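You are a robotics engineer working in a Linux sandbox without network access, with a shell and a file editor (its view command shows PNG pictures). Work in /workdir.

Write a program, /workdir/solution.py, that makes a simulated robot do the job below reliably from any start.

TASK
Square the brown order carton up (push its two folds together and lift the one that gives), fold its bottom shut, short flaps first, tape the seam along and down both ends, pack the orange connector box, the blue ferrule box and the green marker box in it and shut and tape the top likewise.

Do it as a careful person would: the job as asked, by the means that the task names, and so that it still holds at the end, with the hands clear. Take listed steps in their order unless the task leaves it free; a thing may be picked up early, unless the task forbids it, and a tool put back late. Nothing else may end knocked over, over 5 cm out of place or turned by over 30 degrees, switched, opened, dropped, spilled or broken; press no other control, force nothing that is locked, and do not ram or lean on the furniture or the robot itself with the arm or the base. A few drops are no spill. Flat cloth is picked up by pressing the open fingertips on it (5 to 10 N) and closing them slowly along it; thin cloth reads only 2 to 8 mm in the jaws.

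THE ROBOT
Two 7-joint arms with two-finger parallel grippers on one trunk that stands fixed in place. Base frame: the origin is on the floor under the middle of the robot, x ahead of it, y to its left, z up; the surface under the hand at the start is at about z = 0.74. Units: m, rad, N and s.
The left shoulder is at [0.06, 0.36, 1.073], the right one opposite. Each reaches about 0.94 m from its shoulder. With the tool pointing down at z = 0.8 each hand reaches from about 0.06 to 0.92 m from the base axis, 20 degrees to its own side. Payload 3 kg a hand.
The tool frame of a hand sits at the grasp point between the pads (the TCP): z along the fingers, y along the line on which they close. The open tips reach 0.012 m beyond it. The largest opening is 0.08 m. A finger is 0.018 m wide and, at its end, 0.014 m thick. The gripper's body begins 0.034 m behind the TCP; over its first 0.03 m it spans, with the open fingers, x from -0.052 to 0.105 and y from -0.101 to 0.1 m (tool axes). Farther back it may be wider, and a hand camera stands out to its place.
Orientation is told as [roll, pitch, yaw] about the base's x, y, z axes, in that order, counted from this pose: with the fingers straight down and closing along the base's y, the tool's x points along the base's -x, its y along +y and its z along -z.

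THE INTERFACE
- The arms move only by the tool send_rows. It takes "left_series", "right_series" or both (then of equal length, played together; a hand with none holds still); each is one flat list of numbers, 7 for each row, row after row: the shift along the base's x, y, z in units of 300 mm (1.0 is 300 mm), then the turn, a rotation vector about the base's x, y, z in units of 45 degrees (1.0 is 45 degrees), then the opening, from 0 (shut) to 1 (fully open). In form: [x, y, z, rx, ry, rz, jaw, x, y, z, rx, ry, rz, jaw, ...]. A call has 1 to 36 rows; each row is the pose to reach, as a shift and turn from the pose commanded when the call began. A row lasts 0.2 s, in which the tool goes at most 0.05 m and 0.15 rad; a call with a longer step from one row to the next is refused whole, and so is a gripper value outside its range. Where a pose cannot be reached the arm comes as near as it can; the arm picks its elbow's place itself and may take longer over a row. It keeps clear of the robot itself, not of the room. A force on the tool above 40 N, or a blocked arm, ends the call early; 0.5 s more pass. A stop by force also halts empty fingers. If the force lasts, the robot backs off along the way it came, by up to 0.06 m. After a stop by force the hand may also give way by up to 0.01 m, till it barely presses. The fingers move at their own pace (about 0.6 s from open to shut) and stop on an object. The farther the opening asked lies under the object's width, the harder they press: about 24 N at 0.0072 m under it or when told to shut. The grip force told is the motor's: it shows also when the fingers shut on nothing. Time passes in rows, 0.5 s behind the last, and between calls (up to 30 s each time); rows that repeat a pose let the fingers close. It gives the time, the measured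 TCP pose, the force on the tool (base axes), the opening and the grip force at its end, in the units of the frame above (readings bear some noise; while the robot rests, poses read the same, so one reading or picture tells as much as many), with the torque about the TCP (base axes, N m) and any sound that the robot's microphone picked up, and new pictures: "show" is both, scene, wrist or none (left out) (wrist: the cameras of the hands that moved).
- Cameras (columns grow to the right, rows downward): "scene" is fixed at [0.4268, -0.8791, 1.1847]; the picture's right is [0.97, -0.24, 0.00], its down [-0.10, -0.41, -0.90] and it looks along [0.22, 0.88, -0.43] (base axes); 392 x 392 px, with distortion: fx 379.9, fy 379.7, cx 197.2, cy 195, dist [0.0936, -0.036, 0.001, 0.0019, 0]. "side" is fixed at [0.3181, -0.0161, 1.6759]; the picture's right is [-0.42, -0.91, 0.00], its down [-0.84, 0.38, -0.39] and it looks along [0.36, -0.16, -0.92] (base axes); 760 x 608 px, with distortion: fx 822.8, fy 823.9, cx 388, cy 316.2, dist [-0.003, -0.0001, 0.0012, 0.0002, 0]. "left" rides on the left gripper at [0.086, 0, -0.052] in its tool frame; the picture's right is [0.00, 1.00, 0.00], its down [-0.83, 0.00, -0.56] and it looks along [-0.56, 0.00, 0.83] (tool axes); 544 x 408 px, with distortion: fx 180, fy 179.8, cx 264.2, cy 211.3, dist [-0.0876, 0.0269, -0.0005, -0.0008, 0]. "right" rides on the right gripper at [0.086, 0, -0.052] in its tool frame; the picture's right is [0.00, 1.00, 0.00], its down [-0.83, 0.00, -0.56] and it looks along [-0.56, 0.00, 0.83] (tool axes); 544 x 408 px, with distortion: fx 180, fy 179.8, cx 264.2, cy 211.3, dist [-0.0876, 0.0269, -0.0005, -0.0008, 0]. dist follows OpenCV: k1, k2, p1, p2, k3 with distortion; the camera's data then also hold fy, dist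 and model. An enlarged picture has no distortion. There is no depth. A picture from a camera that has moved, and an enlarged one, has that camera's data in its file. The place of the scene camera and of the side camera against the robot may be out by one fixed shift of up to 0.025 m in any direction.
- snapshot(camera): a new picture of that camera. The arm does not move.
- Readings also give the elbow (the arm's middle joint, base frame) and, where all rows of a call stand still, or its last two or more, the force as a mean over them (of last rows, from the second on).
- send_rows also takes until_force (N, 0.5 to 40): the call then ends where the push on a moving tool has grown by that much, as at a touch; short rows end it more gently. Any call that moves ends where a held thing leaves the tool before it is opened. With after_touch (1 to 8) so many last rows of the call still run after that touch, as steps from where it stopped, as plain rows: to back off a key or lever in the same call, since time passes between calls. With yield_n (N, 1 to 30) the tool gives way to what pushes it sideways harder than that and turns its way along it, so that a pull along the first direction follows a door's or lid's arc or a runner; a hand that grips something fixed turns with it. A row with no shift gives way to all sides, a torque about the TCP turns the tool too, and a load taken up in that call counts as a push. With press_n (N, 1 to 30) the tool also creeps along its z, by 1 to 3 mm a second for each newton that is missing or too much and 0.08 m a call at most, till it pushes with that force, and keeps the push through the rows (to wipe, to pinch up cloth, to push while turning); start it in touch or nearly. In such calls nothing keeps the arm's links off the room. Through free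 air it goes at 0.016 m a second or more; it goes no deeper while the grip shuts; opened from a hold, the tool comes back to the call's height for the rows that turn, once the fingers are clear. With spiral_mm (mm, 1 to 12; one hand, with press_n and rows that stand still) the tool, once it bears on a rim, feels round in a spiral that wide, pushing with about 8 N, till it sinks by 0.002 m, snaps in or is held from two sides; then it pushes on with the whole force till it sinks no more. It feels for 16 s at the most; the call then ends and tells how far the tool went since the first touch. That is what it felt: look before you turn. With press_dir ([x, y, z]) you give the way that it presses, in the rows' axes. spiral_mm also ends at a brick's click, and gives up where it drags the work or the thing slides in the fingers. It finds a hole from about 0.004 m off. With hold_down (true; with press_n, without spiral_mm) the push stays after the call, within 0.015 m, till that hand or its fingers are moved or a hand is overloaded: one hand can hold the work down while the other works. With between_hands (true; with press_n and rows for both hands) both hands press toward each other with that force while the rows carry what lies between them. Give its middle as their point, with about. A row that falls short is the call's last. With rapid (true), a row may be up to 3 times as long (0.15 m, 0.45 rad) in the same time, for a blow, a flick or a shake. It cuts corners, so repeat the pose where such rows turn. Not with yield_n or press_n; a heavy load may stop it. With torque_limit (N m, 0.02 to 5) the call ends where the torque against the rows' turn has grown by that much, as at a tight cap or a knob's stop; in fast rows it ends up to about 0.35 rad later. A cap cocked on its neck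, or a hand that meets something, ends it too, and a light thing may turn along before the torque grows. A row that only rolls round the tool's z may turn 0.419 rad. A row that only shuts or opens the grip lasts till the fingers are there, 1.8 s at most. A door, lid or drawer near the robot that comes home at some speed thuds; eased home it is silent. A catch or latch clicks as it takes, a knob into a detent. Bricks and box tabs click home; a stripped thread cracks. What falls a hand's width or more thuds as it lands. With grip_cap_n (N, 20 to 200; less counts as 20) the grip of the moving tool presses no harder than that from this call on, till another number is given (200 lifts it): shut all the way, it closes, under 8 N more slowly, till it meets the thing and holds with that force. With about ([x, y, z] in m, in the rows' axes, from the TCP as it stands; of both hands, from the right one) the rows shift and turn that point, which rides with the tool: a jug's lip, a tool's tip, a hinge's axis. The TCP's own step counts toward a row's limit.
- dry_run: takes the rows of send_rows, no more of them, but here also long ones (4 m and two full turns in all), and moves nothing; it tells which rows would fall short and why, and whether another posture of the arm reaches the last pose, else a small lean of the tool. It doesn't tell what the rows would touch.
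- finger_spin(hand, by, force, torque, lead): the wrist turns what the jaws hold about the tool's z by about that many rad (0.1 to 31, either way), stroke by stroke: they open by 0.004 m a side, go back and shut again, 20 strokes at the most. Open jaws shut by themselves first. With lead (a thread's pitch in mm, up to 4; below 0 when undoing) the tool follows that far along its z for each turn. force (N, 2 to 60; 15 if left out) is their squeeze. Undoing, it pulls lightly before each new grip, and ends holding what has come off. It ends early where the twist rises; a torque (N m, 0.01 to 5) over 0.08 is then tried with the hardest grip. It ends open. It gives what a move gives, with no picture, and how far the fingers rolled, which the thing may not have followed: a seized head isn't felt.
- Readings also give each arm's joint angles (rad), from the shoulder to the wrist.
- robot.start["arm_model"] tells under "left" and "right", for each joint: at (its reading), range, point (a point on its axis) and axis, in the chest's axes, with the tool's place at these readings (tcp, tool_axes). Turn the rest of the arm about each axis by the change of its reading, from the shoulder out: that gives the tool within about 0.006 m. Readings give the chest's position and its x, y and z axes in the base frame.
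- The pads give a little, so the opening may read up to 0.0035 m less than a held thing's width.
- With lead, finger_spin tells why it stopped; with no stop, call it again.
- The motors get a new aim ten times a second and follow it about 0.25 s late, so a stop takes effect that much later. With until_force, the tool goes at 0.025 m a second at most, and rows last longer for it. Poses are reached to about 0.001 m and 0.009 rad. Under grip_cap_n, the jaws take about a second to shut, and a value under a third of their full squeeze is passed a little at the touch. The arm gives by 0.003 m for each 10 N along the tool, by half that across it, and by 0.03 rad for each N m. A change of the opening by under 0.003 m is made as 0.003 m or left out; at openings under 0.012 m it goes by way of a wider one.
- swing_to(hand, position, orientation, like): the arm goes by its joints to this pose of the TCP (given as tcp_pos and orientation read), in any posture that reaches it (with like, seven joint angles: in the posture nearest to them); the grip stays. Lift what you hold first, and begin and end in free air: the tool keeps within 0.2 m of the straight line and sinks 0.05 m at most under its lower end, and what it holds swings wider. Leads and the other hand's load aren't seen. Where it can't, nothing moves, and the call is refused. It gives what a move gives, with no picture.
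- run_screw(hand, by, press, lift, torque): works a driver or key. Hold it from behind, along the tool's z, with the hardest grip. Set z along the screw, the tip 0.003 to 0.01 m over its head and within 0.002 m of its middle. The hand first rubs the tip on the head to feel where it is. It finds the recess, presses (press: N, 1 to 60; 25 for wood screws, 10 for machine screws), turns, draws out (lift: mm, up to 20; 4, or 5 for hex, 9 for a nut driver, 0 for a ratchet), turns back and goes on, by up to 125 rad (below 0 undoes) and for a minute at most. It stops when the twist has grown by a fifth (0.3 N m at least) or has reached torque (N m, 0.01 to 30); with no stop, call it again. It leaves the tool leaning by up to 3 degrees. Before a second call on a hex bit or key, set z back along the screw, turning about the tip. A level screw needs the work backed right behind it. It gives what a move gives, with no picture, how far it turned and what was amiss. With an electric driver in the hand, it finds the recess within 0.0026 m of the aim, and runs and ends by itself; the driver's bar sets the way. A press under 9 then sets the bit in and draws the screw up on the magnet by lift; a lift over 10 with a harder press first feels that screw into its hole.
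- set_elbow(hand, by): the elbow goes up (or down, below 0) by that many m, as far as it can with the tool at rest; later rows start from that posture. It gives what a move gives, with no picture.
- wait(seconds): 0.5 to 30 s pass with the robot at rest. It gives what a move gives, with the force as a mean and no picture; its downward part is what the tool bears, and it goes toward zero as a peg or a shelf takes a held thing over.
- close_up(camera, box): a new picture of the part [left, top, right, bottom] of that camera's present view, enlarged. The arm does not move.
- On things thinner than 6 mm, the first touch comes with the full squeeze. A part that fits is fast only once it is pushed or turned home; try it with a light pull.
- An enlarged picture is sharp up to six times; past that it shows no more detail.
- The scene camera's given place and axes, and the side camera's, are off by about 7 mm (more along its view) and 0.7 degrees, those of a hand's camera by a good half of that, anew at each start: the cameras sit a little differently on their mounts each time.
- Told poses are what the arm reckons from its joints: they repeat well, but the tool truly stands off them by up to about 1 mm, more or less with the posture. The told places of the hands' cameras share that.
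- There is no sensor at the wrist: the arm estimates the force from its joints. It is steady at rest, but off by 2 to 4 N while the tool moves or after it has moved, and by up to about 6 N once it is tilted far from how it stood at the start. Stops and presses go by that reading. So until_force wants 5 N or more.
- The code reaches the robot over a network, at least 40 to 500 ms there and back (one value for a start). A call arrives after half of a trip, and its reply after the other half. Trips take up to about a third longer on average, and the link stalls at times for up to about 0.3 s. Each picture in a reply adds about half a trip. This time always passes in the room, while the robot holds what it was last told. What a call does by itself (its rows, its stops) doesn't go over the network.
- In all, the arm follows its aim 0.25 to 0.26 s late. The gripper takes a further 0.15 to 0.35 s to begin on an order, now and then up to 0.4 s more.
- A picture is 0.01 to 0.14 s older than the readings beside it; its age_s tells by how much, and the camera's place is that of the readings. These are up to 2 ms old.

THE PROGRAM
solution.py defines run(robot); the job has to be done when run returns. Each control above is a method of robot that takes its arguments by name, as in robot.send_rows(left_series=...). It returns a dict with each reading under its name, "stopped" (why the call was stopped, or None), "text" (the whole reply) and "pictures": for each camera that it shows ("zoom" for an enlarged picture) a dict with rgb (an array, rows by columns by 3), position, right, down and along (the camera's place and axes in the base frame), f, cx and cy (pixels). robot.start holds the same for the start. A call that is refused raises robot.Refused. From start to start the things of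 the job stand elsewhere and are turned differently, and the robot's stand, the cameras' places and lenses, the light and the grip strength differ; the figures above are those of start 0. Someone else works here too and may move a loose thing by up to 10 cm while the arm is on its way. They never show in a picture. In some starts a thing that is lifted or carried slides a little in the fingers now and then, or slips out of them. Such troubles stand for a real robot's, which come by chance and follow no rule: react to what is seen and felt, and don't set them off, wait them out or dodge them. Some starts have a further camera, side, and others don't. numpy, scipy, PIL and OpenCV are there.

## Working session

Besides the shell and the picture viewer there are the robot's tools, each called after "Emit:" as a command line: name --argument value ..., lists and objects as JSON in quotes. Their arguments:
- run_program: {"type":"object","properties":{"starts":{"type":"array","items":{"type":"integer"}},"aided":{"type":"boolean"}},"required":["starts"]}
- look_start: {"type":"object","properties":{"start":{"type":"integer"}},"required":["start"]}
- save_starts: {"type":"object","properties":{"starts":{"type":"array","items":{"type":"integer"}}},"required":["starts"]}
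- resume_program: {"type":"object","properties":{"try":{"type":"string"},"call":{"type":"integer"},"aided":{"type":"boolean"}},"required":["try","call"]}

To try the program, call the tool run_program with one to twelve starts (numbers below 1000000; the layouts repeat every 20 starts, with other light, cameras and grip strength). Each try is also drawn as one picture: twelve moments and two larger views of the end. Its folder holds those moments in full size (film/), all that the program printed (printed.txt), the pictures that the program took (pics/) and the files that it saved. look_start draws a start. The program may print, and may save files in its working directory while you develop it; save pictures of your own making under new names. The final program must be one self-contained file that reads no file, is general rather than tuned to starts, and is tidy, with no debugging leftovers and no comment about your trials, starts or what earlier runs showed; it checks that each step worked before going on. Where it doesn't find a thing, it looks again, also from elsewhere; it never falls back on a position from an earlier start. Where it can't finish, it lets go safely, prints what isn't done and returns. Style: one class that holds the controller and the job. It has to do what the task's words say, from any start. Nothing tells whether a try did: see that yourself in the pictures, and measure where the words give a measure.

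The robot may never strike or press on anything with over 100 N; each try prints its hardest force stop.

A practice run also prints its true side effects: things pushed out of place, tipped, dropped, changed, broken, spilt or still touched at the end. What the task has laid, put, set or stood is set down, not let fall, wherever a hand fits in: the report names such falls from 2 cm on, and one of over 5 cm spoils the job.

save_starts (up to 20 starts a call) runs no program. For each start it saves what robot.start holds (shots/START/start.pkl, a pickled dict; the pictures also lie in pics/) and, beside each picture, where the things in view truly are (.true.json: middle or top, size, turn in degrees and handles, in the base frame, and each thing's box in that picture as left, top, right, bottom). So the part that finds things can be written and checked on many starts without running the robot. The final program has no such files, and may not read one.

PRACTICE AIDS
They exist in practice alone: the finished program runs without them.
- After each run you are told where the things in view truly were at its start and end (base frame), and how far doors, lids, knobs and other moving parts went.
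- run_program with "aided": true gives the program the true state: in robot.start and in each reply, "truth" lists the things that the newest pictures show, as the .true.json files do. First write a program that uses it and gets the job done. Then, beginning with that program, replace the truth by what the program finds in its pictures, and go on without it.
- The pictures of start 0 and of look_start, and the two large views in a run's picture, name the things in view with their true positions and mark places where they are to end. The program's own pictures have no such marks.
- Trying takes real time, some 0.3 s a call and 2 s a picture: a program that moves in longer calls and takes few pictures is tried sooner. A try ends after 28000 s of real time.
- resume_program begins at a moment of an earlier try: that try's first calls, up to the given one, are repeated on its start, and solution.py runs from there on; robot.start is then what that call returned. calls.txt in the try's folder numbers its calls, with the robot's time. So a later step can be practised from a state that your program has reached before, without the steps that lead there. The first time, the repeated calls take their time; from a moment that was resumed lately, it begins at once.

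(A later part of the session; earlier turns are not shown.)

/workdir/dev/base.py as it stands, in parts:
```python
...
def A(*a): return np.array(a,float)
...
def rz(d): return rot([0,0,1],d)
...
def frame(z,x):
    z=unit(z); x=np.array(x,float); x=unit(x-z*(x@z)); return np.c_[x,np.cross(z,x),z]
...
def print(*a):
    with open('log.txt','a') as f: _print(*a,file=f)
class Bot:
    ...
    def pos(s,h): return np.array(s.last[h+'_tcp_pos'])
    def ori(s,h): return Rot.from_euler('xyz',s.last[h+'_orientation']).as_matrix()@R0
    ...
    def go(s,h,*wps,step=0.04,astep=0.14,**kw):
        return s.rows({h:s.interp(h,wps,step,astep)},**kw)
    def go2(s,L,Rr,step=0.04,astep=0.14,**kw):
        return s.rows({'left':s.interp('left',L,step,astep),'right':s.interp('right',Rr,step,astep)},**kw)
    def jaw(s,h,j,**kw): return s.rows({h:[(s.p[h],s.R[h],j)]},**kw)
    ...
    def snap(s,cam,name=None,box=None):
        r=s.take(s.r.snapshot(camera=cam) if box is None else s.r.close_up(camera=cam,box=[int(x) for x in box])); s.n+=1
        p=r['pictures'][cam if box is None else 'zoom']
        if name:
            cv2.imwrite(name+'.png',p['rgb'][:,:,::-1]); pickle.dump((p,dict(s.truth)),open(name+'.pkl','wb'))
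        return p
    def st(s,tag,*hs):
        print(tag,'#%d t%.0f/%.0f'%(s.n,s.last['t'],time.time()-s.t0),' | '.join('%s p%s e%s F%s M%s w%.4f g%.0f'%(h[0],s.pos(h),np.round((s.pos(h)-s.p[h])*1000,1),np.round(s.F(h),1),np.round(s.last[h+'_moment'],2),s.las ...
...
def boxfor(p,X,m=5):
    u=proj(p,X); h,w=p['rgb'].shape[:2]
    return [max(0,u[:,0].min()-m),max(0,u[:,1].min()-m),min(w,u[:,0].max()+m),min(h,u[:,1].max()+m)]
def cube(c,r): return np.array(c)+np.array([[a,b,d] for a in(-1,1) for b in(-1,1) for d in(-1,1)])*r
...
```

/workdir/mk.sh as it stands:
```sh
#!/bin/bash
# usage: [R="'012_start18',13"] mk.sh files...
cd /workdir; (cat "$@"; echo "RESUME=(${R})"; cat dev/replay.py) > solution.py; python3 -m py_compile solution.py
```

Emit:
run_program --starts '[12,32,52]' --aided true

```text
start 12: the program ran to its end; ended at 29 s after 18 calls; force stops 1, the hardest at 41 N; side effects: oc gun is still touched; oc ferrules is still touched; picture: runs/018_start12/film.png
truly, at the start (base frame, m): brown order carton middle [0.53, -0.122, 0.742], turned -87.0 degrees; orange connector box middle [0.429, 0.093, 0.76], turned -53.0 degrees; brown order carton inside top [0.485, -0.124, 0.823], turned -87.0 degrees; blue ferrule box middle [0.574, 0.065, 0.758], turned -179.0 degrees; green marker box middle [0.735, 0.05, 0.756], turned -55.0 degrees; brown order carton back wall middle [0.537, -0.282, 0.751], turned to 178.0 degrees (shut 90.0, open 0.0); brown order carton right wall middle [0.538, -0.312, 0.745], turned to 2.0 degrees (shut 90.0, open 0.0); brown order carton back bottom flap middle [0.446, -0.286, 0.751], turned to 0.0 degrees (shut 90.0, open 0.0); brown order carton right bottom flap middle [0.451, -0.316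, 0.745], turned to -0.0 degrees (shut 90.0, open 0.0); brown order carton back top flap middle [0.628, -0.278, 0.751], turned to 0.0 degrees (shut 90.0, open 0.0); blue tape gun middle [0.562, -0.501, 0.769], turned 18.0 degrees; brown order carton front bottom flap middle [0.439, -0.126, 0.742], turned to 0.0 degrees (shut 90.0, open 0.0); brown order carton left wall middle [0.528, -0.092, 0.748], turned to 2.0 degrees (shut 90.0, open 0.0); brown order carton front top flap middle [0.621, -0.118, 0.742], turned to 0.0 degrees (shut 90.0, open 0.0); brown order carton left bottom flap middle [0.441, -0.096, 0.748], turned to 0.0 degrees (shut 90.0, open 0.0); brown order carton left top flap middle [0.616, -0.088, 0.748], turned to 0.0 degrees (shut 90.0, open 0.0)
truly, at the end (base frame, m): orange connector box middle [0.429, 0.093, 0.76], turned -53.0 degrees; brown order carton inside top [0.485, -0.124, 0.824], turned -87.0 degrees; blue ferrule box middle [0.574, 0.065, 0.758], turned -179.0 degrees; green marker box middle [0.735, 0.05, 0.756], turned -55.0 degrees; blue tape gun middle [0.655, -0.22, 0.837], turned -179.0 degrees; brown order carton left wall middle [0.528, -0.092, 0.748], turned to 2.0 degrees (shut 90.0, open 0.0); brown order carton left top flap middle [0.616, -0.088, 0.748], turned to 0.0 degrees (shut 90.0, open 0.0); brown order carton left bottom flap middle [0.441, -0.096, 0.748], turned to 0.0 degrees (shut 90.0, open 0.0); brown order carton front top flap middle [0.621, -0.118, 0.742], turned to 0.1 degrees (shut 90.0, open 0.0); brown order carton front bottom flap middle [0.438, -0.126, 0.742], turned to 0.1 degrees (shut 90.0, open 0.0); brown order carton back top flap middle [0.628, -0.278, 0.751], turned to 0.5 degrees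 (shut 90.0, open 0.0); brown order carton right top flap middle [0.625, -0.308, 0.744], turned to -0.1 degrees (shut 90.0, open 0.0); brown order carton back wall middle [0.537, -0.282, 0.751], turned to 178.0 degrees (shut 90.0, open 0.0); brown order carton right wall middle [0.538, -0.312, 0.745], turned to 2.0 degrees (shut 90.0, open 0.0); brown order carton back bottom flap middle [0.446, -0.286, 0.751], turned to 0.0 degrees (shut 90.0, open 0.0); brown order carton right bottom flap middle [0.451, -0.316, 0.745], turned to 0.0 degrees (shut 90.0, open 0.0)
truly, parts that move: brown order carton back wall turns from 90 (shut) to 0 (open) degrees: 178 at the start, 178 to 178 on the way, 178 at the end; brown order carton right wall turns from 90 (shut) to 0 (open) degrees: 2 at the start, 2 to 2 on the way, 2 at the end; brown order carton back bottom flap turns from 90 (shut) to 0 (open) degrees: 0 at the start, 0 to 0 on the way, 0 at the end; brown order carton right bottom flap turns from 90 (shut) to 0 (open) degrees: -0 at the start, -0 to -0 on the way, 0 at the end; brown order carton back top flap turns from 90 (shut) to 0 (open) degrees: 0 at the start, 0 to 0.5 on the way, 0.5 at the end; brown order carton front bottom flap turns from 90 (shut) to 0 (open) degrees: 0 at the start, 0 to 0.1 on the way, 0.1 at the end; brown order carton left wall turns from 90 (shut) to 0 (open) degrees: 2 at the start, 2 to 2 on the way, 2 at the end; brown order carton front top flap turns from 90 (shut) to 0 (open) degrees: 0 at the start, 0 to 0.1 on the way, 0.1 at the end

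start 32: the program ran to its end; ended at 29 s after 19 calls; force stops 0; side effects: oc gun is still touched; oc ferrules is still touched; picture: runs/018_start32/film.png
truly, at the start (base frame, m): brown order carton middle [0.53, -0.122, 0.742], turned -87.0 degrees; orange connector box middle [0.429, 0.093, 0.76], turned -53.0 degrees; brown order carton inside top [0.485, -0.124, 0.823], turned -87.0 degrees; blue ferrule box middle [0.574, 0.065, 0.758], turned -179.0 degrees; green marker box middle [0.735, 0.05, 0.756], turned -55.0 degrees; brown order carton back wall middle [0.537, -0.282, 0.751], turned to 178.0 degrees (shut 90.0, open 0.0); brown order carton right wall middle [0.538, -0.312, 0.745], turned to 2.0 degrees (shut 90.0, open 0.0); blue tape gun middle [0.562, -0.501, 0.769], turned 18.0 degrees; brown order carton right top flap middle [0.625, -0.308, 0.745], turned to -0.0 degrees (shut 90.0, open 0.0); brown order carton back top flap middle [0.628, -0.278, 0.751], turned to 0.0 degrees (shut 90.0, open 0.0); brown order carton right bottom flap middle [0.451, -0.316, 0.745], turned to -0.0 degrees (shut 90.0, open 0.0); brown order carton back bottom flap middle [0.446, -0.286, 0.751], turned to 0.0 degrees (shut 90.0, open 0.0); brown order carton left top flap middle [0.616, -0.088, 0.748], turned to 0.0 degrees (shut 90.0, open 0.0); brown order carton left wall middle [0.528, -0.092, 0.748], turned to 2.0 degrees (shut 90.0, open 0.0); brown order carton front top flap middle [0.621, -0.118, 0.742], turned to 0.0 degrees (shut 90.0, open 0.0); brown order carton front bottom flap middle [0.439, -0.126, 0.742], turned to 0.0 degrees (shut 90.0, open 0.0)
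truly, at the end (base frame, m): brown order carton middle [0.53, -0.122, 0.742], turned -87.0 degrees; orange connector box middle [0.429, 0.093, 0.76], turned -53.0 degrees; brown order carton inside top [0.485, -0.124, 0.823], turned -87.0 degrees; blue ferrule box middle [0.574, 0.065, 0.758], turned -179.0 degrees; green marker box middle [0.735, 0.05, 0.756], turned -55.0 degrees; blue tape gun middle [0.47, -0.22, 0.968], turned 0.0 degrees; brown order carton left wall middle [0.528, -0.092, 0.748], turned to 2.0 degrees (shut 90.0, open 0.0); brown order carton left top flap middle [0.616, -0.088, 0.748], turned to 0.0 degrees (shut 90.0, open 0.0); brown order carton left bottom flap middle [0.441, -0.096, 0.748], turned to 0.0 degrees (shut 90.0, open 0.0); brown order carton front top flap middle [0.621, -0.118, 0.742], turned to 0.0 degrees (shut 90.0, open 0.0); brown order carton front bottom flap middle [0.439, -0.126, 0.742], turned to 0.0 degrees (shut 90.0, open 0.0); brown order carton back bottom flap middle [0.446, -0.286, 0.751], turned to 0.0 degrees (shut 90.0, open 0.0); brown order carton back wall middle [0.537, -0.282, 0.751], turned to 178.0 degrees (shut 90.0, open 0.0); brown order carton right bottom flap middle [0.451, -0.316, 0.745], turned to -0.0 degrees (shut 90.0, open 0.0); brown order carton back top flap middle [0.628, -0.278, 0.751], turned to 0.4 degrees (shut 90.0, open 0.0); brown order carton right wall middle [0.538, -0.312, 0.745], turned to 2.0 degrees (shut 90.0, open 0.0)
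truly, parts that move: brown order carton back wall turns from 90 (shut) to 0 (open) degrees: 178 at the start, 178 to 178 on the way, 178 at the end; brown order carton right wall turns from 90 (shut) to 0 (open) degrees: 2 at the start, 2 to 2 on the way, 2 at the end; brown order carton right top flap turns from 90 (shut) to 0 (open) degrees: -0 at the start, -0.1 to -0 on the way, -0.1 at the end; brown order carton back top flap turns from 90 (shut) to 0 (open) degrees: 0 at the start, 0 to 0.5 on the way, 0.4 at the end; brown order carton right bottom flap turns from 90 (shut) to 0 (open) degrees: -0 at the start, -0 to -0 on the way, -0 at the end; brown order carton back bottom flap turns from 90 (shut) to 0 (open) degrees: 0 at the start, 0 to 0 on the way, 0 at the end; brown order carton left top flap turns from 90 (shut) to 0 (open) degrees: 0 at the start, 0 to 0 on the way, 0 at the end; brown order carton left wall turns from 90 (shut) to 0 (open) degrees: 2 at the start, 2 to 2 on the way, 2 at the end

start 52: the program ran to its end; ended at 33 s after 24 calls; force stops 0; side effects: oc gun is still touched; oc ferrules is still touched; picture: runs/018_start52/film.png
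truly, at the start (base frame, m): brown order carton middle [0.53, -0.122, 0.742], turned -88.0 degrees; orange connector box middle [0.429, 0.093, 0.76], turned -53.0 degrees; brown order carton inside top [0.485, -0.124, 0.823], turned -88.0 degrees; blue ferrule box middle [0.574, 0.065, 0.758], turned -179.0 degrees; green marker box middle [0.735, 0.05, 0.756], turned -55.0 degrees; brown order carton back top flap middle [0.628, -0.278, 0.751], turned to 0.0 degrees (shut 90.0, open 0.0); brown order carton right top flap middle [0.625, -0.308, 0.745], turned to -0.0 degrees (shut 90.0, open 0.0); brown order carton back wall middle [0.537, -0.282, 0.751], turned to 178.0 degrees (shut 90.0, open 0.0); brown order carton right wall middle [0.538, -0.312, 0.745], turned to 2.0 degrees (shut 90.0, open 0.0); brown order carton front top flap middle [0.621, -0.118, 0.742], turned to 0.0 degrees (shut 90.0, open 0.0); brown order carton back bottom flap middle [0.445, -0.286, 0.751], turned to 0.0 degrees (shut 90.0, open 0.0); brown order carton left top flap middle [0.616, -0.088, 0.748], turned to 0.0 degrees (shut 90.0, open 0.0); brown order carton right bottom flap middle [0.451, -0.316, 0.745], turned to -0.0 degrees (shut 90.0, open 0.0); blue tape gun middle [0.562, -0.501, 0.769], turned 18.0 degrees; brown order carton left wall middle [0.528, -0.092, 0.748], turned to 2.0 degrees (shut 90.0, open 0.0); brown order carton front bottom flap middle [0.438, -0.126, 0.742], turned to 0.0 degrees (shut 90.0, open 0.0)
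truly, at the end (base frame, m): brown order carton middle [0.526, -0.123, 0.742], turned -88.0 degrees; orange connector box middle [0.429, 0.093, 0.76], turned -53.0 degrees; brown order carton inside top [0.481, -0.125, 0.823], turned -88.0 degrees; blue ferrule box middle [0.574, 0.065, 0.758], turned -179.0 degrees; green marker box middle [0.735, 0.05, 0.756], turned -55.0 degrees; brown order carton left wall middle [0.524, -0.093, 0.748], turned to 2.0 degrees (shut 90.0, open 0.0); brown order carton left top flap middle [0.612, -0.089, 0.748], turned to 0.0 degrees (shut 90.0, open 0.0); brown order carton left bottom flap middle [0.437, -0.097, 0.748], turned to 0.0 degrees (shut 90.0, open 0.0); brown order carton front top flap middle [0.617, -0.119, 0.742], turned to 0.2 degrees (shut 90.0, open 0.0); brown order carton front bottom flap middle [0.434, -0.127, 0.742], turned to 0.1 degrees (shut 90.0, open 0.0); blue tape gun middle [0.549, -0.237, 0.832], turned -179.0 degrees; brown order carton back top flap middle [0.624, -0.279, 0.751], turned to 0.4 degrees (shut 90.0, open 0.0); brown order carton right top flap middle [0.621, -0.309, 0.745], turned to 0.0 degrees (shut 90.0, open 0.0); brown order carton back wall middle [0.533, -0.283, 0.751], turned to 178.0 degrees (shut 90.0, open 0.0); brown order carton right wall middle [0.534, -0.313, 0.745], turned to 2.0 degrees (shut 90.0, open 0.0); brown order carton back bottom flap middle [0.441, -0.287, 0.751], turned to -0.0 degrees (shut 90.0, open 0.0)
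truly, parts that move: brown order carton back top flap turns from 90 (shut) to 0 (open) degrees: 0 at the start, 0 to 0.5 on the way, 0.4 at the end; brown order carton right top flap turns from 90 (shut) to 0 (open) degrees: -0 at the start, -0.1 to -0 on the way, 0 at the end; brown order carton back wall turns from 90 (shut) to 0 (open) degrees: 178 at the start, 178 to 178 on the way, 178 at the end; brown order carton right wall turns from 90 (shut) to 0 (open) degrees: 2 at the start, 2 to 2 on the way, 2 at the end; brown order carton front top flap turns from 90 (shut) to 0 (open) degrees: 0 at the start, 0 to 0.2 on the way, 0.2 at the end; brown order carton back bottom flap turns from 90 (shut) to 0 (open) degrees: 0 at the start, 0 to 0 on the way, -0 at the end; brown order carton left top flap turns from 90 (shut) to 0 (open) degrees: 0 at the start, 0 to 0 on the way, 0 at the end; brown order carton right bottom flap turns from 90 (shut) to 0 (open) degrees: -0 at the start, -0 to -0 on the way, -0 at the end
```

```bash
cd /workdir; ./lg 200; ./vw 4 400 330 'a?.png'
```

```text
/workdir/runs/018_start12
shut #2 t4/8 r p[ 0.5249 -0.5312  0.767 ] e[-0.5 -0.4  0. ] F[ 1.8  1.1 -0.5] M[-0.13 -0.02 -0.24] w0.0219 g35 
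upright #4 t12/31 l p[ 0.5298 -0.0199  0.8008] e[-0.2  0.1  0.8] F[ 0.9 -1.9  1.1] M[ 0.35 -0.07 -0.14] w0.0800 g0 | r p[ 0.6529 -0.2188  0.9736] e[-0.1 -0.8 -0.4] F[ 2.8  0.7 -2.3] M[-0.56  0.35  0.1
  stop: stopped in row 4 (left hand): the force on the tool changed by as much as was asked; the c
hold #5 t14/36 l p[ 0.5302 -0.0255  0.7802] e[0. 0. 0.] F[ 0.8 -3.   2.1] M[ 0.41 -0.05 -0.14] w0.0800 g0 
  gun err mm: centre [ 0. -0. -1.] carton [0.53, -0.122, 0.742]
  stop: stopped in row 8 (right hand): the force on the tool changed by as much as was asked; the 
touch #8 t17/47 r p[ 0.6532 -0.219   0.9507] e[0. 0. 0.] F[ 3.3  3.  -1.2] M[-0.59  0.47  0.22] w0.0219 g36 
z 0.766812227230489
roll #9 t18/51 r p[ 0.6327 -0.2176  0.9507] e[-0.3  0.4  0.9] F[5.1 1.6 3.3] M[-0.22  0.61  0.38] w0.0219 g36 
roll #10 t20/57 r p[ 0.6029 -0.2177  0.9508] e[-0.1  0.3  1. ] F[2.1 2.2 3.4] M[-0.36  0.63  0.15] w0.0219 g36 
roll #11 t21/62 r p[ 0.5727 -0.2182  0.9508] e[-0.3 -0.2  1. ] F[4.1 1.7 6.1] M[-0.53  0.52  0.26] w0.0219 g36 
roll #12 t23/67 r p[ 0.5426 -0.2175  0.9508] e[-0.4  0.5  1. ] F[3.4 2.3 6.3] M[-0.46  0.5   0.16] w0.0219 g36 
  gun err mm: centre [ 1. -0. -1.] carton [0.53, -0.122, 0.742]
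tilt-60 #15 t26/79 r p[ 0.6297 -0.2173  0.9093] e[-0.9  0.7 -0.4] F[1.7 0.9 0.8] M[-0.61  0.67  0.03] w0.0219 g36 
tilt-50 #16 t27/83 r p[ 0.653  -0.2175  0.8868] e[-0.6  0.5  0.2] F[2.3 2.7 1.1] M[-0.54  0.72  0.17] w0.0219 g36 
  stop: stopped in row 4 (right hand): the force on the tool passed its limit at 41 N (the reading
ABORT #17 t29/88 l p[ 0.5301 -0.0254  0.7804] e[-0.1  0.1  0.2] F[ 0.9 -3.1 -0.4] M[ 0.31 -0.04 -0.17] w0.0800 g0 | r p[ 0.6774 -0.2174  0.8794] e[0. 0. 0.] F[2.2 1.2 5.8] M[-0.62  0.62  0.06] w0.0219
Traceback on.py", line 177, in run
    try: _run(_Rec(robot))
         ~~~~^^^^^^^^^^^^^
  File "solution.py", line 136, in run
    b.go('right',G(g1,A(.51,-.22,z+.001)),step=.01); b.st('tilt%d'%g1,'right')
    ~~~~^^^^^^^^^^^^^^^^^^^^^^^^^^^^^^^^^^^^^^^^^^^
  File "solution.py", line 69, in go
    return s.rows({h:s.interp(h,wps,step,astep)},**kw)
           ~~~~~~^^^^^^^^^^^^^^^^^^^^^^^^^^^^^^^^^^^^^
  File "solution.py", line 64, in rows
    if 'as was asked' not in r['stopped'] and s.strict: s.st('ABORT'); s.snap('scene','abort'); raise RuntimeError('stop')
                                                                                                ^^^^^^^^^^^^^^^^^^^^^^^^^^
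RuntimeError: stop

/workdir/runs/018_start32
shut #2 t4/6 r p[ 0.525  -0.5309  0.767 ] e[-0.4 -0.1  0. ] F[0.4 0.5 0.7] M[-0.06 -0.39  0.11] w0.0219 g25 
upright #4 t12/28 l p[ 0.5298 -0.02    0.8001] e[-0.2 -0.   0.1] F[-0.1 -0.2 -3. ] M[-0.05 -0.07 -0.13] w0.0799 g0 | r p[ 0.5414 -0.2181  0.96  ] e[-0.1 -0.1  0.3] F[-1.1  2.6 -6. ] M[ 0.31  0.03 -0.0
  stop: stopped in row 4 (left hand): the force on the tool changed by as much as was asked; the c
hold #5 t14/34 l p[ 0.5299 -0.0253  0.7795] e[0. 0. 0.] F[-0.1  0.   1.3] M[ 0.19 -0.07 -0.12] w0.0799 g0 
  gun err mm: centre [ 1. -0. -0.] carton [0.53, -0.122, 0.742]
  stop: stopped in row 8 (right hand): the force on the tool changed by as much as was asked; the 
touch #8 t17/44 r p[ 0.5417 -0.2189  0.9356] e[0. 0. 0.] F[ 0.1  1.9 -5.3] M[0.32 0.1  0.21] w0.0219 g25 
z 0.7666556664175275
roll #9 t19/48 r p[ 0.5211 -0.2176  0.9353] e[-0.4  0.4 -0. ] F[2.6 2.6 0.6] M[ 0.34 -0.41  0.37] w0.0219 g25 
roll #10 t20/54 r p[ 0.4912 -0.2181  0.9357] e[-0.3 -0.1  0.4] F[ 0.6  2.5 -1.3] M[ 0.58 -0.29  0.15] w0.0219 g25 
roll #11 t22/60 r p[ 0.4613 -0.2175  0.9353] e[-0.2  0.5 -0. ] F[ 1.4  2.6 -0.1] M[ 0.34 -0.41  0.17] w0.0219 g25 
roll #12 t24/66 r p[ 0.431  -0.2173  0.9357] e[-0.5  0.7  0.4] F[1.7 3.5 1.3] M[ 0.54 -0.47  0.43] w0.0219 g26 
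  gun err mm: centre [ 1. -1. -1.] carton [0.53, -0.122, 0.742]
lift #15 t26/75 r p[ 0.4305 -0.2178  0.9441] e[-1.   0.2 -1.2] F[ 0.4  3.3 -7.1] M[0.45 0.12 0.09] w0.0219 g25 
lift #16 t27/79 r p[ 0.4307 -0.2177  0.9648] e[-0.8  0.3 -0.5] F[ 1.  3. -7.] M[0.55 0.26 0.14] w0.0219 g26 
lift #17 t29/84 r p[ 0.431  -0.2181  0.9946] e[-0.5 -0.1 -0.7] F[ 1.5  1.2 -8. ] M[0.64 0.1  0.18] w0.0219 g25 
  gun err mm: centre [0. 0. 0.] carton [0.53, -0.122, 0.742]
/workdir/runs/018_start52
shut #2 t5/7 r p[ 0.5251 -0.5304  0.7668] e[-0.3  0.4 -0.2] F[-0.2 -1.5  1.6] M[0.24 0.21 0.2 ] w0.0218 g26 
upright #4 t14/31 l p[ 0.5295 -0.0196  0.8006] e[-0.5  0.4  0.6] F[ 1.1  2.  -2.1] M[-0.12 -0.05  0.04] w0.0799 g0 | r p[ 0.7275 -0.2188  0.9453] e[-0.2 -0.8  2.5] F[ 0.8 -2.1  4.1] M[-0.04  0.38  0.3
  stop: stopped in row 3 (left hand): the force on the tool changed by as much as was asked; the c
hold #5 t15/37 l p[ 0.53   -0.0246  0.7808] e[0. 0. 0.] F[ 0.3  1.9 -2.8] M[-0.13 -0.07  0.11] w0.0799 g0 
  gun err mm: centre [-75. -20. -58.] carton [0.53, -0.122, 0.742]
  stop: stopped in row 3 (right hand): the force on the tool changed by as much as was asked; the 
touch #8 t17/43 r p[ 0.7286 -0.2186  0.9484] e[0. 0. 0.] F[ 3.8 -1.5  6.6] M[0.18 0.4  0.22] w0.0274 g26 
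z 0.7984971048252321
roll #9 t18/47 r p[ 0.7076 -0.2173  0.9508] e[-0.1  0.7  0.5] F[ 3.5 -2.4  7.5] M[0.36 0.54 0.31] w0.0274 g26 
roll #10 t20/50 r p[ 0.6779 -0.2174  0.9511] e[0.2 0.6 0.8] F[ 3.3 -2.1  9.7] M[0.33 0.62 0.33] w0.0274 g26 
roll #11 t22/55 r p[ 0.648  -0.217   0.9511] e[0.3 1.  0.8] F[ 3.9 -2.4  9.3] M[0.25 0.72 0.47] w0.0274 g26 
roll #12 t23/60 r p[ 0.6187 -0.2171  0.951 ] e[1.  0.9 0.7] F[ 3.7 -1.9  9.5] M[0.36 0.74 0.39] w0.0274 g26 
  gun err mm: centre [-68. -17. -64.] carton [0.53, -0.122, 0.742]
tilt-60 #15 t25/65 r p[ 0.6312 -0.2167  0.9437] e[0.6 1.3 2.4] F[ 4.6 -2.7 13.2] M[0.03 0.48 0.36] w0.0274 g26 
tilt-50 #16 t26/69 r p[ 0.6559 -0.2174  0.9222] e[2.3 0.6 4. ] F[ 9.9 -2.3 17.6] M[-0.16  0.91  0.64] w0.0274 g26 
tilt-40 #17 t28/74 r p[ 0.6738 -0.2173  0.8942] e[1.6 0.7 2.7] F[ 7.  -4.  13.5] M[-0.24  0.88  0.46] w0.0281 g26 
tilt-30 #18 t29/78 r p[ 0.6877 -0.218   0.8636] e[1.9 0.  1.7] F[ 6.2 -3.1 11.7] M[-0.1   1.37  0.48] w0.0289 g26 
  gun err mm: centre [-94. -18.  -4.] carton [0.526, -0.123, 0.742]
pull #21 t31/84 r p[ 0.6571 -0.217   0.8634] e[1.3 1.  1.5] F[ 6.1 -3.4 10.6] M[0.21 1.06 0.25] w0.0289 g26 
lift #22 t32/88 r p[ 0.6558 -0.2181  0.9079] e[-0.  -0.1 -3. ] F[ 2.2 -4.  -1.4] M[0.25 0.17 0.34] w0.0226 g26 
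  gun err mm: centre [-78. -17. -39.] carton [0.526, -0.123, 0.742]
```

View /workdir/v.png

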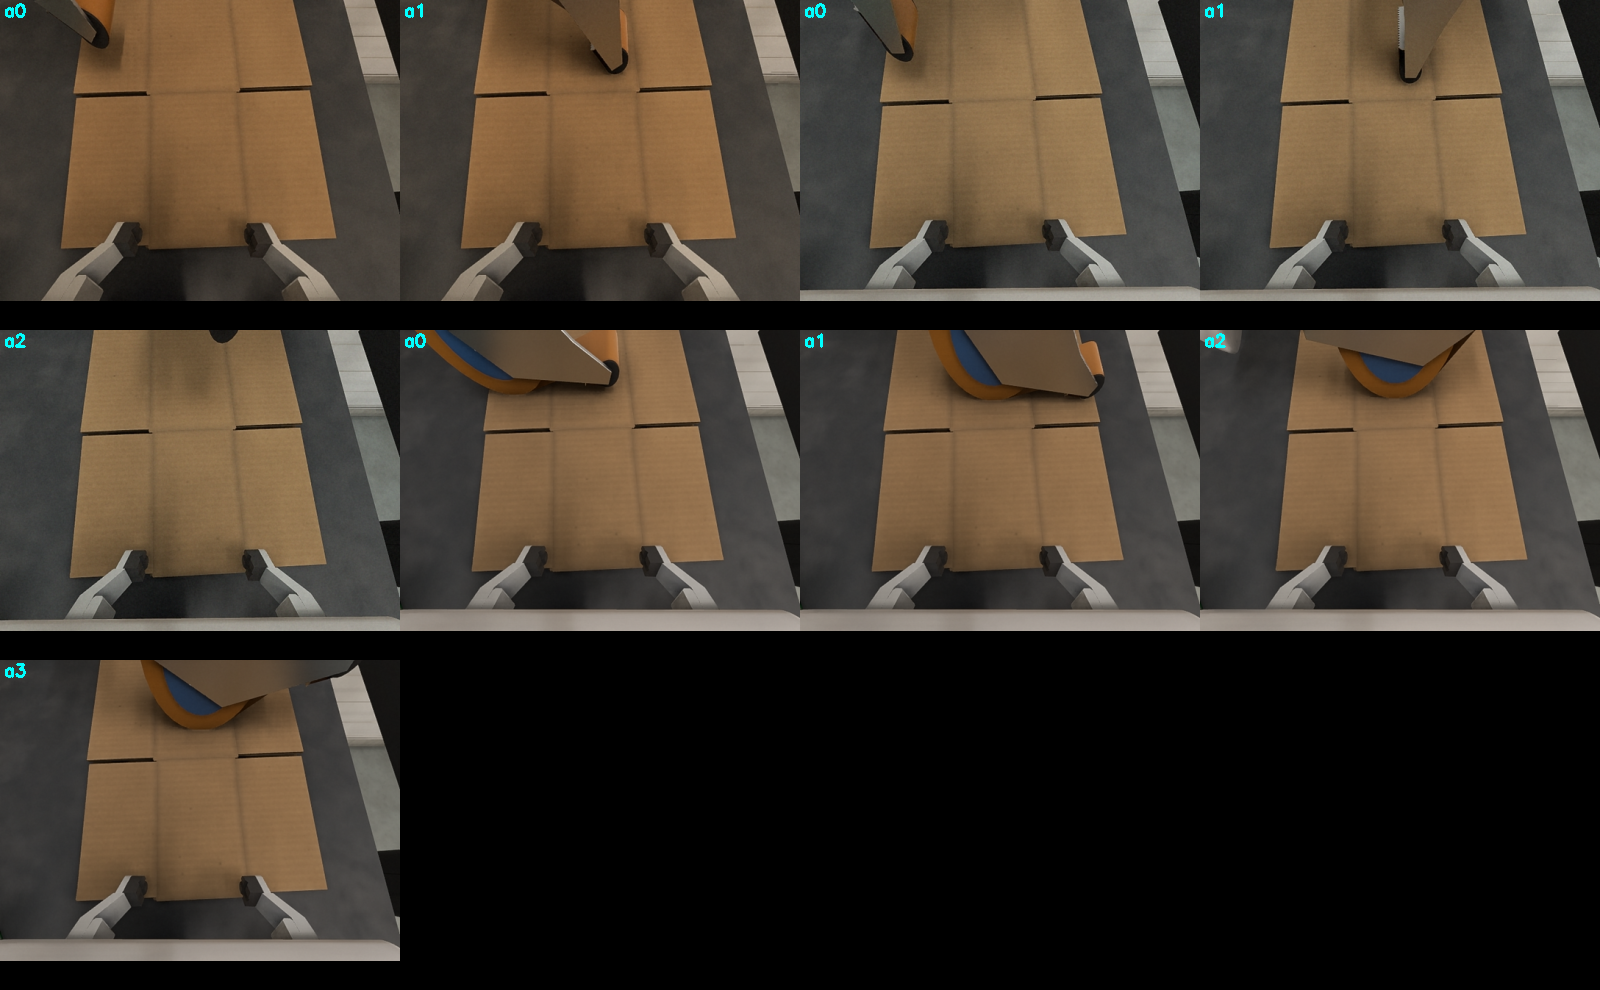

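```bash
cd /workdir; cat > dev/g1.py <<'E'
def run(robot):
    S=int(os.getcwd().split('start')[-1]); var=(S//20)%3
    b=Bot(robot)
    g=b.truth['blue tape gun']; pg=A(*g['centre']); Rg=rz(g['yaw'])
    gam=0; gx=-.044
    TG=frame([np.sin(np.radians(gam)),0,-np.cos(np.radians(gam))],[-1,0,0]); grip=A(gx,-.017,-.002); roller=A(.14,-.05,0)
    def rp(): return b.pos('right')+b.ori('right')@TG.T@(roller-grip)
    def look(n):
        b.snap('left',n,boxfor(pl,cube(rp()+A(0.01,0,.01),A(.06,.03,.03))))
        g=b.truth['blue tape gun']; Rn=b.ori('right')@TG.T
        print('  gun err mm: centre',np.round(1000*(g['centre']-(b.pos('right')-Rn@grip))),'carton',b.truth['carton']['centre'])
    b.go('right',(pg+Rg@grip+Z*.08,Rg@TG,.6),(pg+Rg@grip,Rg@TG,.6))
    b.jaw('right',0); b.st('shut','right')
    b.go('right',(b.p['right']+Z*.1,None),step=.02)
    m=A(-1,0,0); Y=-.2
    def G(d,x,z):
        t=np.radians(d-90); nose=m*np.cos(t)+Z*np.sin(t); y=m*np.sin(t)-Z*np.cos(t); Rg=np.c_[nose,y,np.cross(nose,y)]
        return (A(x,Y,z)+Rg@(grip-roller),Rg@TG)
    RL=frame([0,0,-1],[0,1,0])
    b.go2([(A(.51,-.04,.80),RL)],[(A(.55,-.4,1.02),None),G(0,.55,.80)],step=.03,astep=.1); b.st('upright')
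    b.go('left',(A(.51,-.04,.756),None),step=.01,until_force=10); b.st('hold','left'); pl=b.snap('left'); look('a0')
    tests=[[(30,10,-1),(40,10,-1)],[(0,22,-1),(-60,10,-1),(0,10,1)]][var]
    for i,(d,F,sg) in enumerate(tests):
        x=.52 if d>0 else .58
        b.go('right',G(d,x,.78),step=.02,astep=.1); b.st('above','right')
        b.go('right',G(d,x,.75),step=.004,until_force=6); z=rp()[2]; print('z',z); z-=F*.00012
        b.go('right',G(d,x,z)+(None,4)); b.st('press','right'); look('b%d0'%i)
        b.go('right',G(d,x+sg*.05,z),step=.005); b.st('roll','right')
        b.go('right',G(d,x+sg*.05,z+.02),step=.005); b.st('lift','right'); look('b%d1'%i)
E
./mk.sh dev/base.py dev/g1.py; python dev/mock.py 12 32
```

```text
mock 12: calls 21, t 36 
mock 32: calls 28, t 49 
```

Emit:
run_program --starts '[12,32]' --aided true

```text
start 12: the program ran to its end; ended at 34 s after 21 calls; force stops 0; side effects: oc carton left is still touched; oc carton left bottom is still touched; oc gun is still touched; picture: runs/019_start12/film.png
truly, at the start (base frame, m): brown order carton middle [0.53, -0.122, 0.742], turned -87.0 degrees; orange connector box middle [0.429, 0.093, 0.76], turned -53.0 degrees; brown order carton inside top [0.485, -0.124, 0.823], turned -87.0 degrees; blue ferrule box middle [0.574, 0.065, 0.758], turned -179.0 degrees; green marker box middle [0.735, 0.05, 0.756], turned -55.0 degrees; brown order carton back wall middle [0.537, -0.282, 0.751], turned to 178.0 degrees (shut 90.0, open 0.0); brown order carton right wall middle [0.538, -0.312, 0.745], turned to 2.0 degrees (shut 90.0, open 0.0); brown order carton back bottom flap middle [0.446, -0.286, 0.751], turned to 0.0 degrees (shut 90.0, open 0.0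); brown order carton right bottom flap middle [0.451, -0.316, 0.745], turned to -0.0 degrees (shut 90.0, open 0.0); brown order carton back top flap middle [0.628, -0.278, 0.751], turned to 0.0 degrees (shut 90.0, open 0.0); blue tape gun middle [0.562, -0.501, 0.769], turned 18.0 degrees; brown order carton front bottom flap middle [0.439, -0.126, 0.742], turned to 0.0 degrees (shut 90.0, open 0.0); brown order carton left wall middle [0.528, -0.092, 0.748], turned to 2.0 degrees (shut 90.0, open 0.0); brown order carton front top flap middle [0.621, -0.118, 0.742], turned to 0.0 degrees (shut 90.0, open 0.0); brown order carton left bottom flap middle [0.441, -0.096, 0.748], turned to 0.0 degrees (shut 90.0, open 0.0); brown order carton left top flap middle [0.616, -0.088, 0.748], turned to 0.0 degrees (shut 90.0, open 0.0)
truly, at the end (base frame, m): brown order carton middle [0.531, -0.123, 0.742], turned -88.0 degrees; orange connector box middle [0.429, 0.093, 0.76], turned -53.0 degrees; brown order carton inside top [0.486, -0.125, 0.823], turned -88.0 degrees; blue ferrule box middle [0.574, 0.065, 0.758], turned -179.0 degrees; green marker box middle [0.735, 0.05, 0.756], turned -55.0 degrees; brown order carton left wall middle [0.53, -0.093, 0.748], turned to 2.0 degrees (shut 90.0, open 0.0); blue tape gun middle [0.598, -0.197, 0.86], turned 173.0 degrees; brown order carton left bottom flap middle [0.442, -0.096, 0.748], turned to 0.3 degrees (shut 90.0, open 0.0); brown order carton front bottom flap middle [0.439, -0.127, 0.742], turned to 0.0 degrees (shut 90.0, open 0.0); brown order carton left top flap middle [0.617, -0.09, 0.748], turned to 0.0 degrees (shut 90.0, open 0.0); brown order carton front top flap middle [0.622, -0.119, 0.742],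 turned to 0.1 degrees (shut 90.0, open 0.0); brown order carton back top flap middle [0.628, -0.279, 0.751], turned to 0.4 degrees (shut 90.0, open 0.0); brown order carton back wall middle [0.537, -0.283, 0.751], turned to 178.0 degrees (shut 90.0, open 0.0); brown order carton right top flap middle [0.625, -0.309, 0.745], turned to -0.0 degrees (shut 90.0, open 0.0); brown order carton right wall middle [0.538, -0.313, 0.745], turned to 2.0 degrees (shut 90.0, open 0.0); brown order carton back bottom flap middle [0.446, -0.286, 0.751], turned to 0.4 degrees (shut 90.0, open 0.0)
truly, parts that move: brown order carton back wall turns from 90 (shut) to 0 (open) degrees: 178 at the start, 178 to 178 on the way, 178 at the end; brown order carton right wall turns from 90 (shut) to 0 (open) degrees: 2 at the start, 2 to 2 on the way, 2 at the end; brown order carton back bottom flap turns from 90 (shut) to 0 (open) degrees: 0 at the start, 0 to 0.4 on the way, 0.4 at the end; brown order carton right bottom flap turns from 90 (shut) to 0 (open) degrees: -0 at the start, -0 to -0 on the way, -0 at the end; brown order carton back top flap turns from 90 (shut) to 0 (open) degrees: 0 at the start, 0 to 0.5 on the way, 0.4 at the end; brown order carton front bottom flap turns from 90 (shut) to 0 (open) degrees: 0 at the start, 0 to 0 on the way, 0 at the end; brown order carton left wall turns from 90 (shut) to 0 (open) degrees: 2 at the start, 2 to 2 on the way, 2 at the end; brown order carton front top flap turns from 90 (shut) to 0 (open) degrees: 0 at the start, 0 to 0.1 on the way, 0.1 at the end

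start 32: the program ran to its end; ended at 48 s after 28 calls; force stops 0; side effects: oc carton left is still touched; oc carton left bottom is still touched; oc gun is still touched; picture: runs/019_start32/film.png
truly, at the start (base frame, m): brown order carton middle [0.53, -0.122, 0.742], turned -87.0 degrees; orange connector box middle [0.429, 0.093, 0.76], turned -53.0 degrees; brown order carton inside top [0.485, -0.124, 0.823], turned -87.0 degrees; blue ferrule box middle [0.574, 0.065, 0.758], turned -179.0 degrees; green marker box middle [0.735, 0.05, 0.756], turned -55.0 degrees; brown order carton back wall middle [0.537, -0.282, 0.751], turned to 178.0 degrees (shut 90.0, open 0.0); brown order carton right wall middle [0.538, -0.312, 0.745], turned to 2.0 degrees (shut 90.0, open 0.0); blue tape gun middle [0.562, -0.501, 0.769], turned 18.0 degrees; brown order carton right top flap middle [0.625, -0.308, 0.745], turned to -0.0 degrees (shut 90.0, open 0.0); brown order carton back top flap middle [0.628, -0.278, 0.751], turned to 0.0 degrees (shut 90.0, open 0.0); brown order carton right bottom flap middle [0.451, -0.316, 0.745], turned to -0.0 degrees (shut 90.0, open 0.0); brown order carton back bottom flap middle [0.446, -0.286, 0.751], turned to 0.0 degrees (shut 90.0, open 0.0); brown order carton left top flap middle [0.616, -0.088, 0.748], turned to 0.0 degrees (shut 90.0, open 0.0); brown order carton left wall middle [0.528, -0.092, 0.748], turned to 2.0 degrees (shut 90.0, open 0.0); brown order carton front top flap middle [0.621, -0.118, 0.742], turned to 0.0 degrees (shut 90.0, open 0.0); brown order carton front bottom flap middle [0.439, -0.126, 0.742], turned to 0.0 degrees (shut 90.0, open 0.0)
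truly, at the end (base frame, m): brown order carton middle [0.531, -0.123, 0.742], turned -88.0 degrees; orange connector box middle [0.429, 0.093, 0.76], turned -53.0 degrees; brown order carton inside top [0.486, -0.125, 0.823], turned -88.0 degrees; blue ferrule box middle [0.574, 0.065, 0.758], turned -179.0 degrees; green marker box middle [0.735, 0.05, 0.756], turned -55.0 degrees; brown order carton left wall middle [0.529, -0.093, 0.748], turned to 2.0 degrees (shut 90.0, open 0.0); blue tape gun middle [0.68, -0.195, 0.925], turned 87.0 degrees; brown order carton left bottom flap middle [0.442, -0.096, 0.748], turned to 0.3 degrees (shut 90.0, open 0.0); brown order carton front bottom flap middle [0.439, -0.126, 0.742], turned to 0.0 degrees (shut 90.0, open 0.0); brown order carton left top flap middle [0.617, -0.089, 0.748], turned to 0.0 degrees (shut 90.0, open 0.0); brown order carton front top flap middle [0.622, -0.119, 0.742], turned to 0.1 degrees (shut 90.0, open 0.0); brown order carton back top flap middle [0.628, -0.279, 0.751], turned to 0.5 degrees (shut 90.0, open 0.0); brown order carton back wall middle [0.537, -0.283, 0.751], turned to 178.0 degrees (shut 90.0, open 0.0); brown order carton right top flap middle [0.625, -0.309, 0.744], turned to -0.1 degrees (shut 90.0, open 0.0); brown order carton back bottom flap middle [0.446, -0.286, 0.751], turned to 0.0 degrees (shut 90.0, open 0.0); brown order carton right wall middle [0.538, -0.313, 0.745], turned to 2.0 degrees (shut 90.0, open 0.0)
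truly, parts that move: brown order carton back wall turns from 90 (shut) to 0 (open) degrees: 178 at the start, 178 to 178 on the way, 178 at the end; brown order carton right wall turns from 90 (shut) to 0 (open) degrees: 2 at the start, 2 to 2 on the way, 2 at the end; brown order carton right top flap turns from 90 (shut) to 0 (open) degrees: -0 at the start, -0.1 to -0 on the way, -0.1 at the end; brown order carton back top flap turns from 90 (shut) to 0 (open) degrees: 0 at the start, 0 to 0.5 on the way, 0.5 at the end; brown order carton right bottom flap turns from 90 (shut) to 0 (open) degrees: -0 at the start, -0 to -0 on the way, -0 at the end; brown order carton back bottom flap turns from 90 (shut) to 0 (open) degrees: 0 at the start, 0 to 0 on the way, 0 at the end; brown order carton left top flap turns from 90 (shut) to 0 (open) degrees: 0 at the start, 0 to 0 on the way, 0 at the end; brown order carton left wall turns from 90 (shut) to 0 (open) degrees: 2 at the start, 2 to 2 on the way, 2 at the end
```

```bash
cd /workdir; ./lg 170; ./vw 4 400 300 'a?.png' 'b??.png'
```

```text
/workdir/runs/019_start12
shut #2 t4/5 r p[ 0.5247 -0.5307  0.7669] e[-0.7  0.1 -0.1] F[-0.8  1.7  3.5] M[-0.16  0.38 -0.26] w0.0219 g36 
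upright #4 t13/27 l p[ 0.5098 -0.04    0.8002] e[-0.2  0.   0.2] F[-0.3  1.7 -0.6] M[-0.04 -0.03 -0.16] w0.0800 g0 | r p[ 0.5829 -0.1976  0.9841] e[-0.1  0.4  0.1] F[ 2.1
  stop: stopped in row 5 (left hand): the force on the tool changed by as much as was asked; the c
hold #5 t15/33 l p[ 0.5104 -0.0405  0.7608] e[0. 0. 0.] F[-0.3  1.6  0.8] M[-0.1   0.03  0.01] w0.0800 g0 
  gun err mm: centre [ 0.  4. -1.] carton [0.53, -0.122, 0.742]
above #8 t17/42 r p[ 0.6406 -0.1978  0.9222] e[ 0.   0.2 -0.6] F[ 1.6  3.  -2.5] M[-0.45  0.37  0.01] w0.0219 g36 
  stop: stopped in row 5 (right hand): the force on the tool changed by as much as was asked; the 
z 0.7672663871827565
press #10 t20/51 r p[ 0.6404 -0.1979  0.9101] e[-0.2  0.1  1.2] F[1.6 3.2 1.1] M[-0.35  0.71 -0.03] w0.0219 g36 
  gun err mm: centre [-0.  4. -0.] carton [0.53, -0.123, 0.742]
roll #12 t23/59 r p[ 0.5904 -0.1979  0.9095] e[-0.2  0.1  0.6] F[3.8 2.7 3.6] M[-0.46  0.79  0.16] w0.0219 g36 
lift #13 t24/63 r p[ 0.5903 -0.1978  0.9286] e[-0.3  0.2 -0.3] F[ 2.3  1.3 -2.9] M[-0.41  0.38  0.12] w0.0219 g36 
  gun err mm: centre [-0.  4. -1.] carton [0.53, -0.123, 0.742]
above #15 t26/70 r p[ 0.6632 -0.1977  0.8991] e[-0.4  0.3 -0.6] F[ 1.1  2.1 -2.3] M[-0.6   0.21 -0.06] w0.0219 g36 
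  stop: stopped in row 5 (right hand): the force on the tool changed by as much as was asked; the 
z 0.7670741368767113
press #17 t29/78 r p[ 0.6638 -0.198   0.8867] e[0.2 0.  1.1] F[2.4 2.9 4.7] M[-0.62  0.53  0.02] w0.0219 g36 
  gun err mm: centre [-0.  3. -1.] carton [0.531, -0.123, 0.742]
roll #19 t32/86 r p[ 0.6133 -0.1984  0.8868] e[-0.3 -0.4  1.2] F[2.8 1.3 3.3] M[-0.59  0.31  0.23] w0.0219 g36 
lift #20 t34/90 r p[ 0.613  -0.1988  0.9057] e[-0.6 -0.8  0.1] F[ 3.5  3.  -2.6] M[-0.42  0.19  0.28] w0.0219 g36 
  gun err mm: centre [ 0.  4. -1.] carton [0.531, -0.123, 0.742]
/workdir/runs/019_start32
shut #2 t4/8 r p[ 0.5248 -0.5313  0.7672] e[-0.6 -0.5  0.2] F[-0.4  0.6  0.8] M[ 0.   -0.33  0.16] w0.0219 g25 
upright #4 t13/30 l p[ 0.5102 -0.0402  0.8001] e[ 0.2 -0.2  0.1] F[ 0.3  1.8 -1.5] M[-0.1   0.01 -0.03] w0.0799 g0 | r p[ 0.5826 -0.1986  0.9841] e[-0.4 -0.6  0.1] F[ 1.5
  stop: stopped in row 5 (left hand): the force on the tool changed by as much as was asked; the c
hold #5 t15/38 l p[ 0.5103 -0.04    0.7603] e[0. 0. 0.] F[0.3 0.9 1.8] M[-0.1   0.1   0.06] w0.0799 g0 
  gun err mm: centre [ 0.  5. -1.] carton [0.53, -0.122, 0.742]
above #8 t17/45 r p[ 0.613  -0.1991  0.9639] e[ 0.  -1.1 -0.1] F[-0.4  2.1 -4.5] M[0.02 0.   0.14] w0.0219 g25 
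  stop: stopped in row 5 (right hand): the force on the tool changed by as much as was asked; the 
z 0.7678932998282808
press #10 t20/54 r p[ 0.6132 -0.1984  0.9515] e[ 0.2 -0.4  2.2] F[1.2 1.7 4. ] M[0.09 0.23 0.21] w0.0219 g25 
  gun err mm: centre [-0.  5. -0.] carton [0.53, -0.122, 0.742]
roll #12 t24/64 r p[ 0.5634 -0.1981  0.9517] e[ 0.4 -0.1  2.4] F[1.5 3.  3.8] M[0.42 0.02 0.27] w0.0219 g25 
lift #13 t25/68 r p[ 0.5624 -0.1981  0.969 ] e[-0.6 -0.1 -0.3] F[ 0.2  2.6 -6.4] M[ 0.5  -0.11 -0.03] w0.0219 g25 
  gun err mm: centre [ 1.  5. -1.] carton [0.53, -0.122, 0.742]
above #15 t28/80 r p[ 0.4368 -0.1975  0.9002] e[-0.4  0.5 -0.4] F[-0.8  2.4 -5.2] M[0.44 0.05 0.08] w0.0219 g25 
  stop: stopped in row 7 (right hand): the force on the tool changed by as much as was asked; the 
z 0.766383078640543
press #17 t32/94 r p[ 0.4365 -0.1982  0.8866] e[-0.7 -0.2  0.8] F[ 0.5  3.  -0.7] M[ 0.47 -0.59  0.16] w0.0219 g25 
  gun err mm: centre [-0.  5. -0.] carton [0.53, -0.123, 0.742]
roll #19 t35/102 r p[ 0.3868 -0.198   0.8867] e[-0.4  0.   0.9] F[ 1.1  2.1 -0.7] M[ 0.54 -0.52  0.16] w0.0219 g25 
lift #20 t36/105 r p[ 0.3865 -0.1982  0.9049] e[-0.7 -0.2 -0.9] F[ 0.4  2.7 -5.6] M[ 0.43  0.25 -0.08] w0.0219 g25 
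  gun err mm: centre [0. 5. 1.] carton [0.53, -0.123, 0.742]
above #22 t40/118 r p[ 0.6129 -0.1977  0.9636] e[-0.1  0.3 -0.4] F[-0.2  1.8 -5.7] M[0.24 0.1  0.15] w0.0219 g25 
  stop: stopped in row 6 (right hand): the force on the tool changed by as much as was asked; the 
z 0.7665897509565018
press #24 t43/126 r p[ 0.6123 -0.1981  0.9503] e[-0.7 -0.1  0.9] F[ 0.9  2.7 -2.6] M[0.52 0.27 0.25] w0.0219 g26 
  gun err mm: centre [-0.  6.  1.] carton [0.53, -0.123, 0.742]
roll #26 t46/135 r p[ 0.6628 -0.1981  0.9496] e[-0.2 -0.1  0.2] F[-1.2  3.2  1.6] M[0.11 0.5  0.11] w0.0219 g25 
lift #27 t48/139 r p[ 0.662  -0.1987  0.9683] e[-1.  -0.7 -1.1] F[ 0.7  2.9 -7.7] M[0.44 0.03 0.12] w0.0219 g25 
  gun err mm: centre [1. 6. 1.] carton [0.531, -0.123, 0.742]
```

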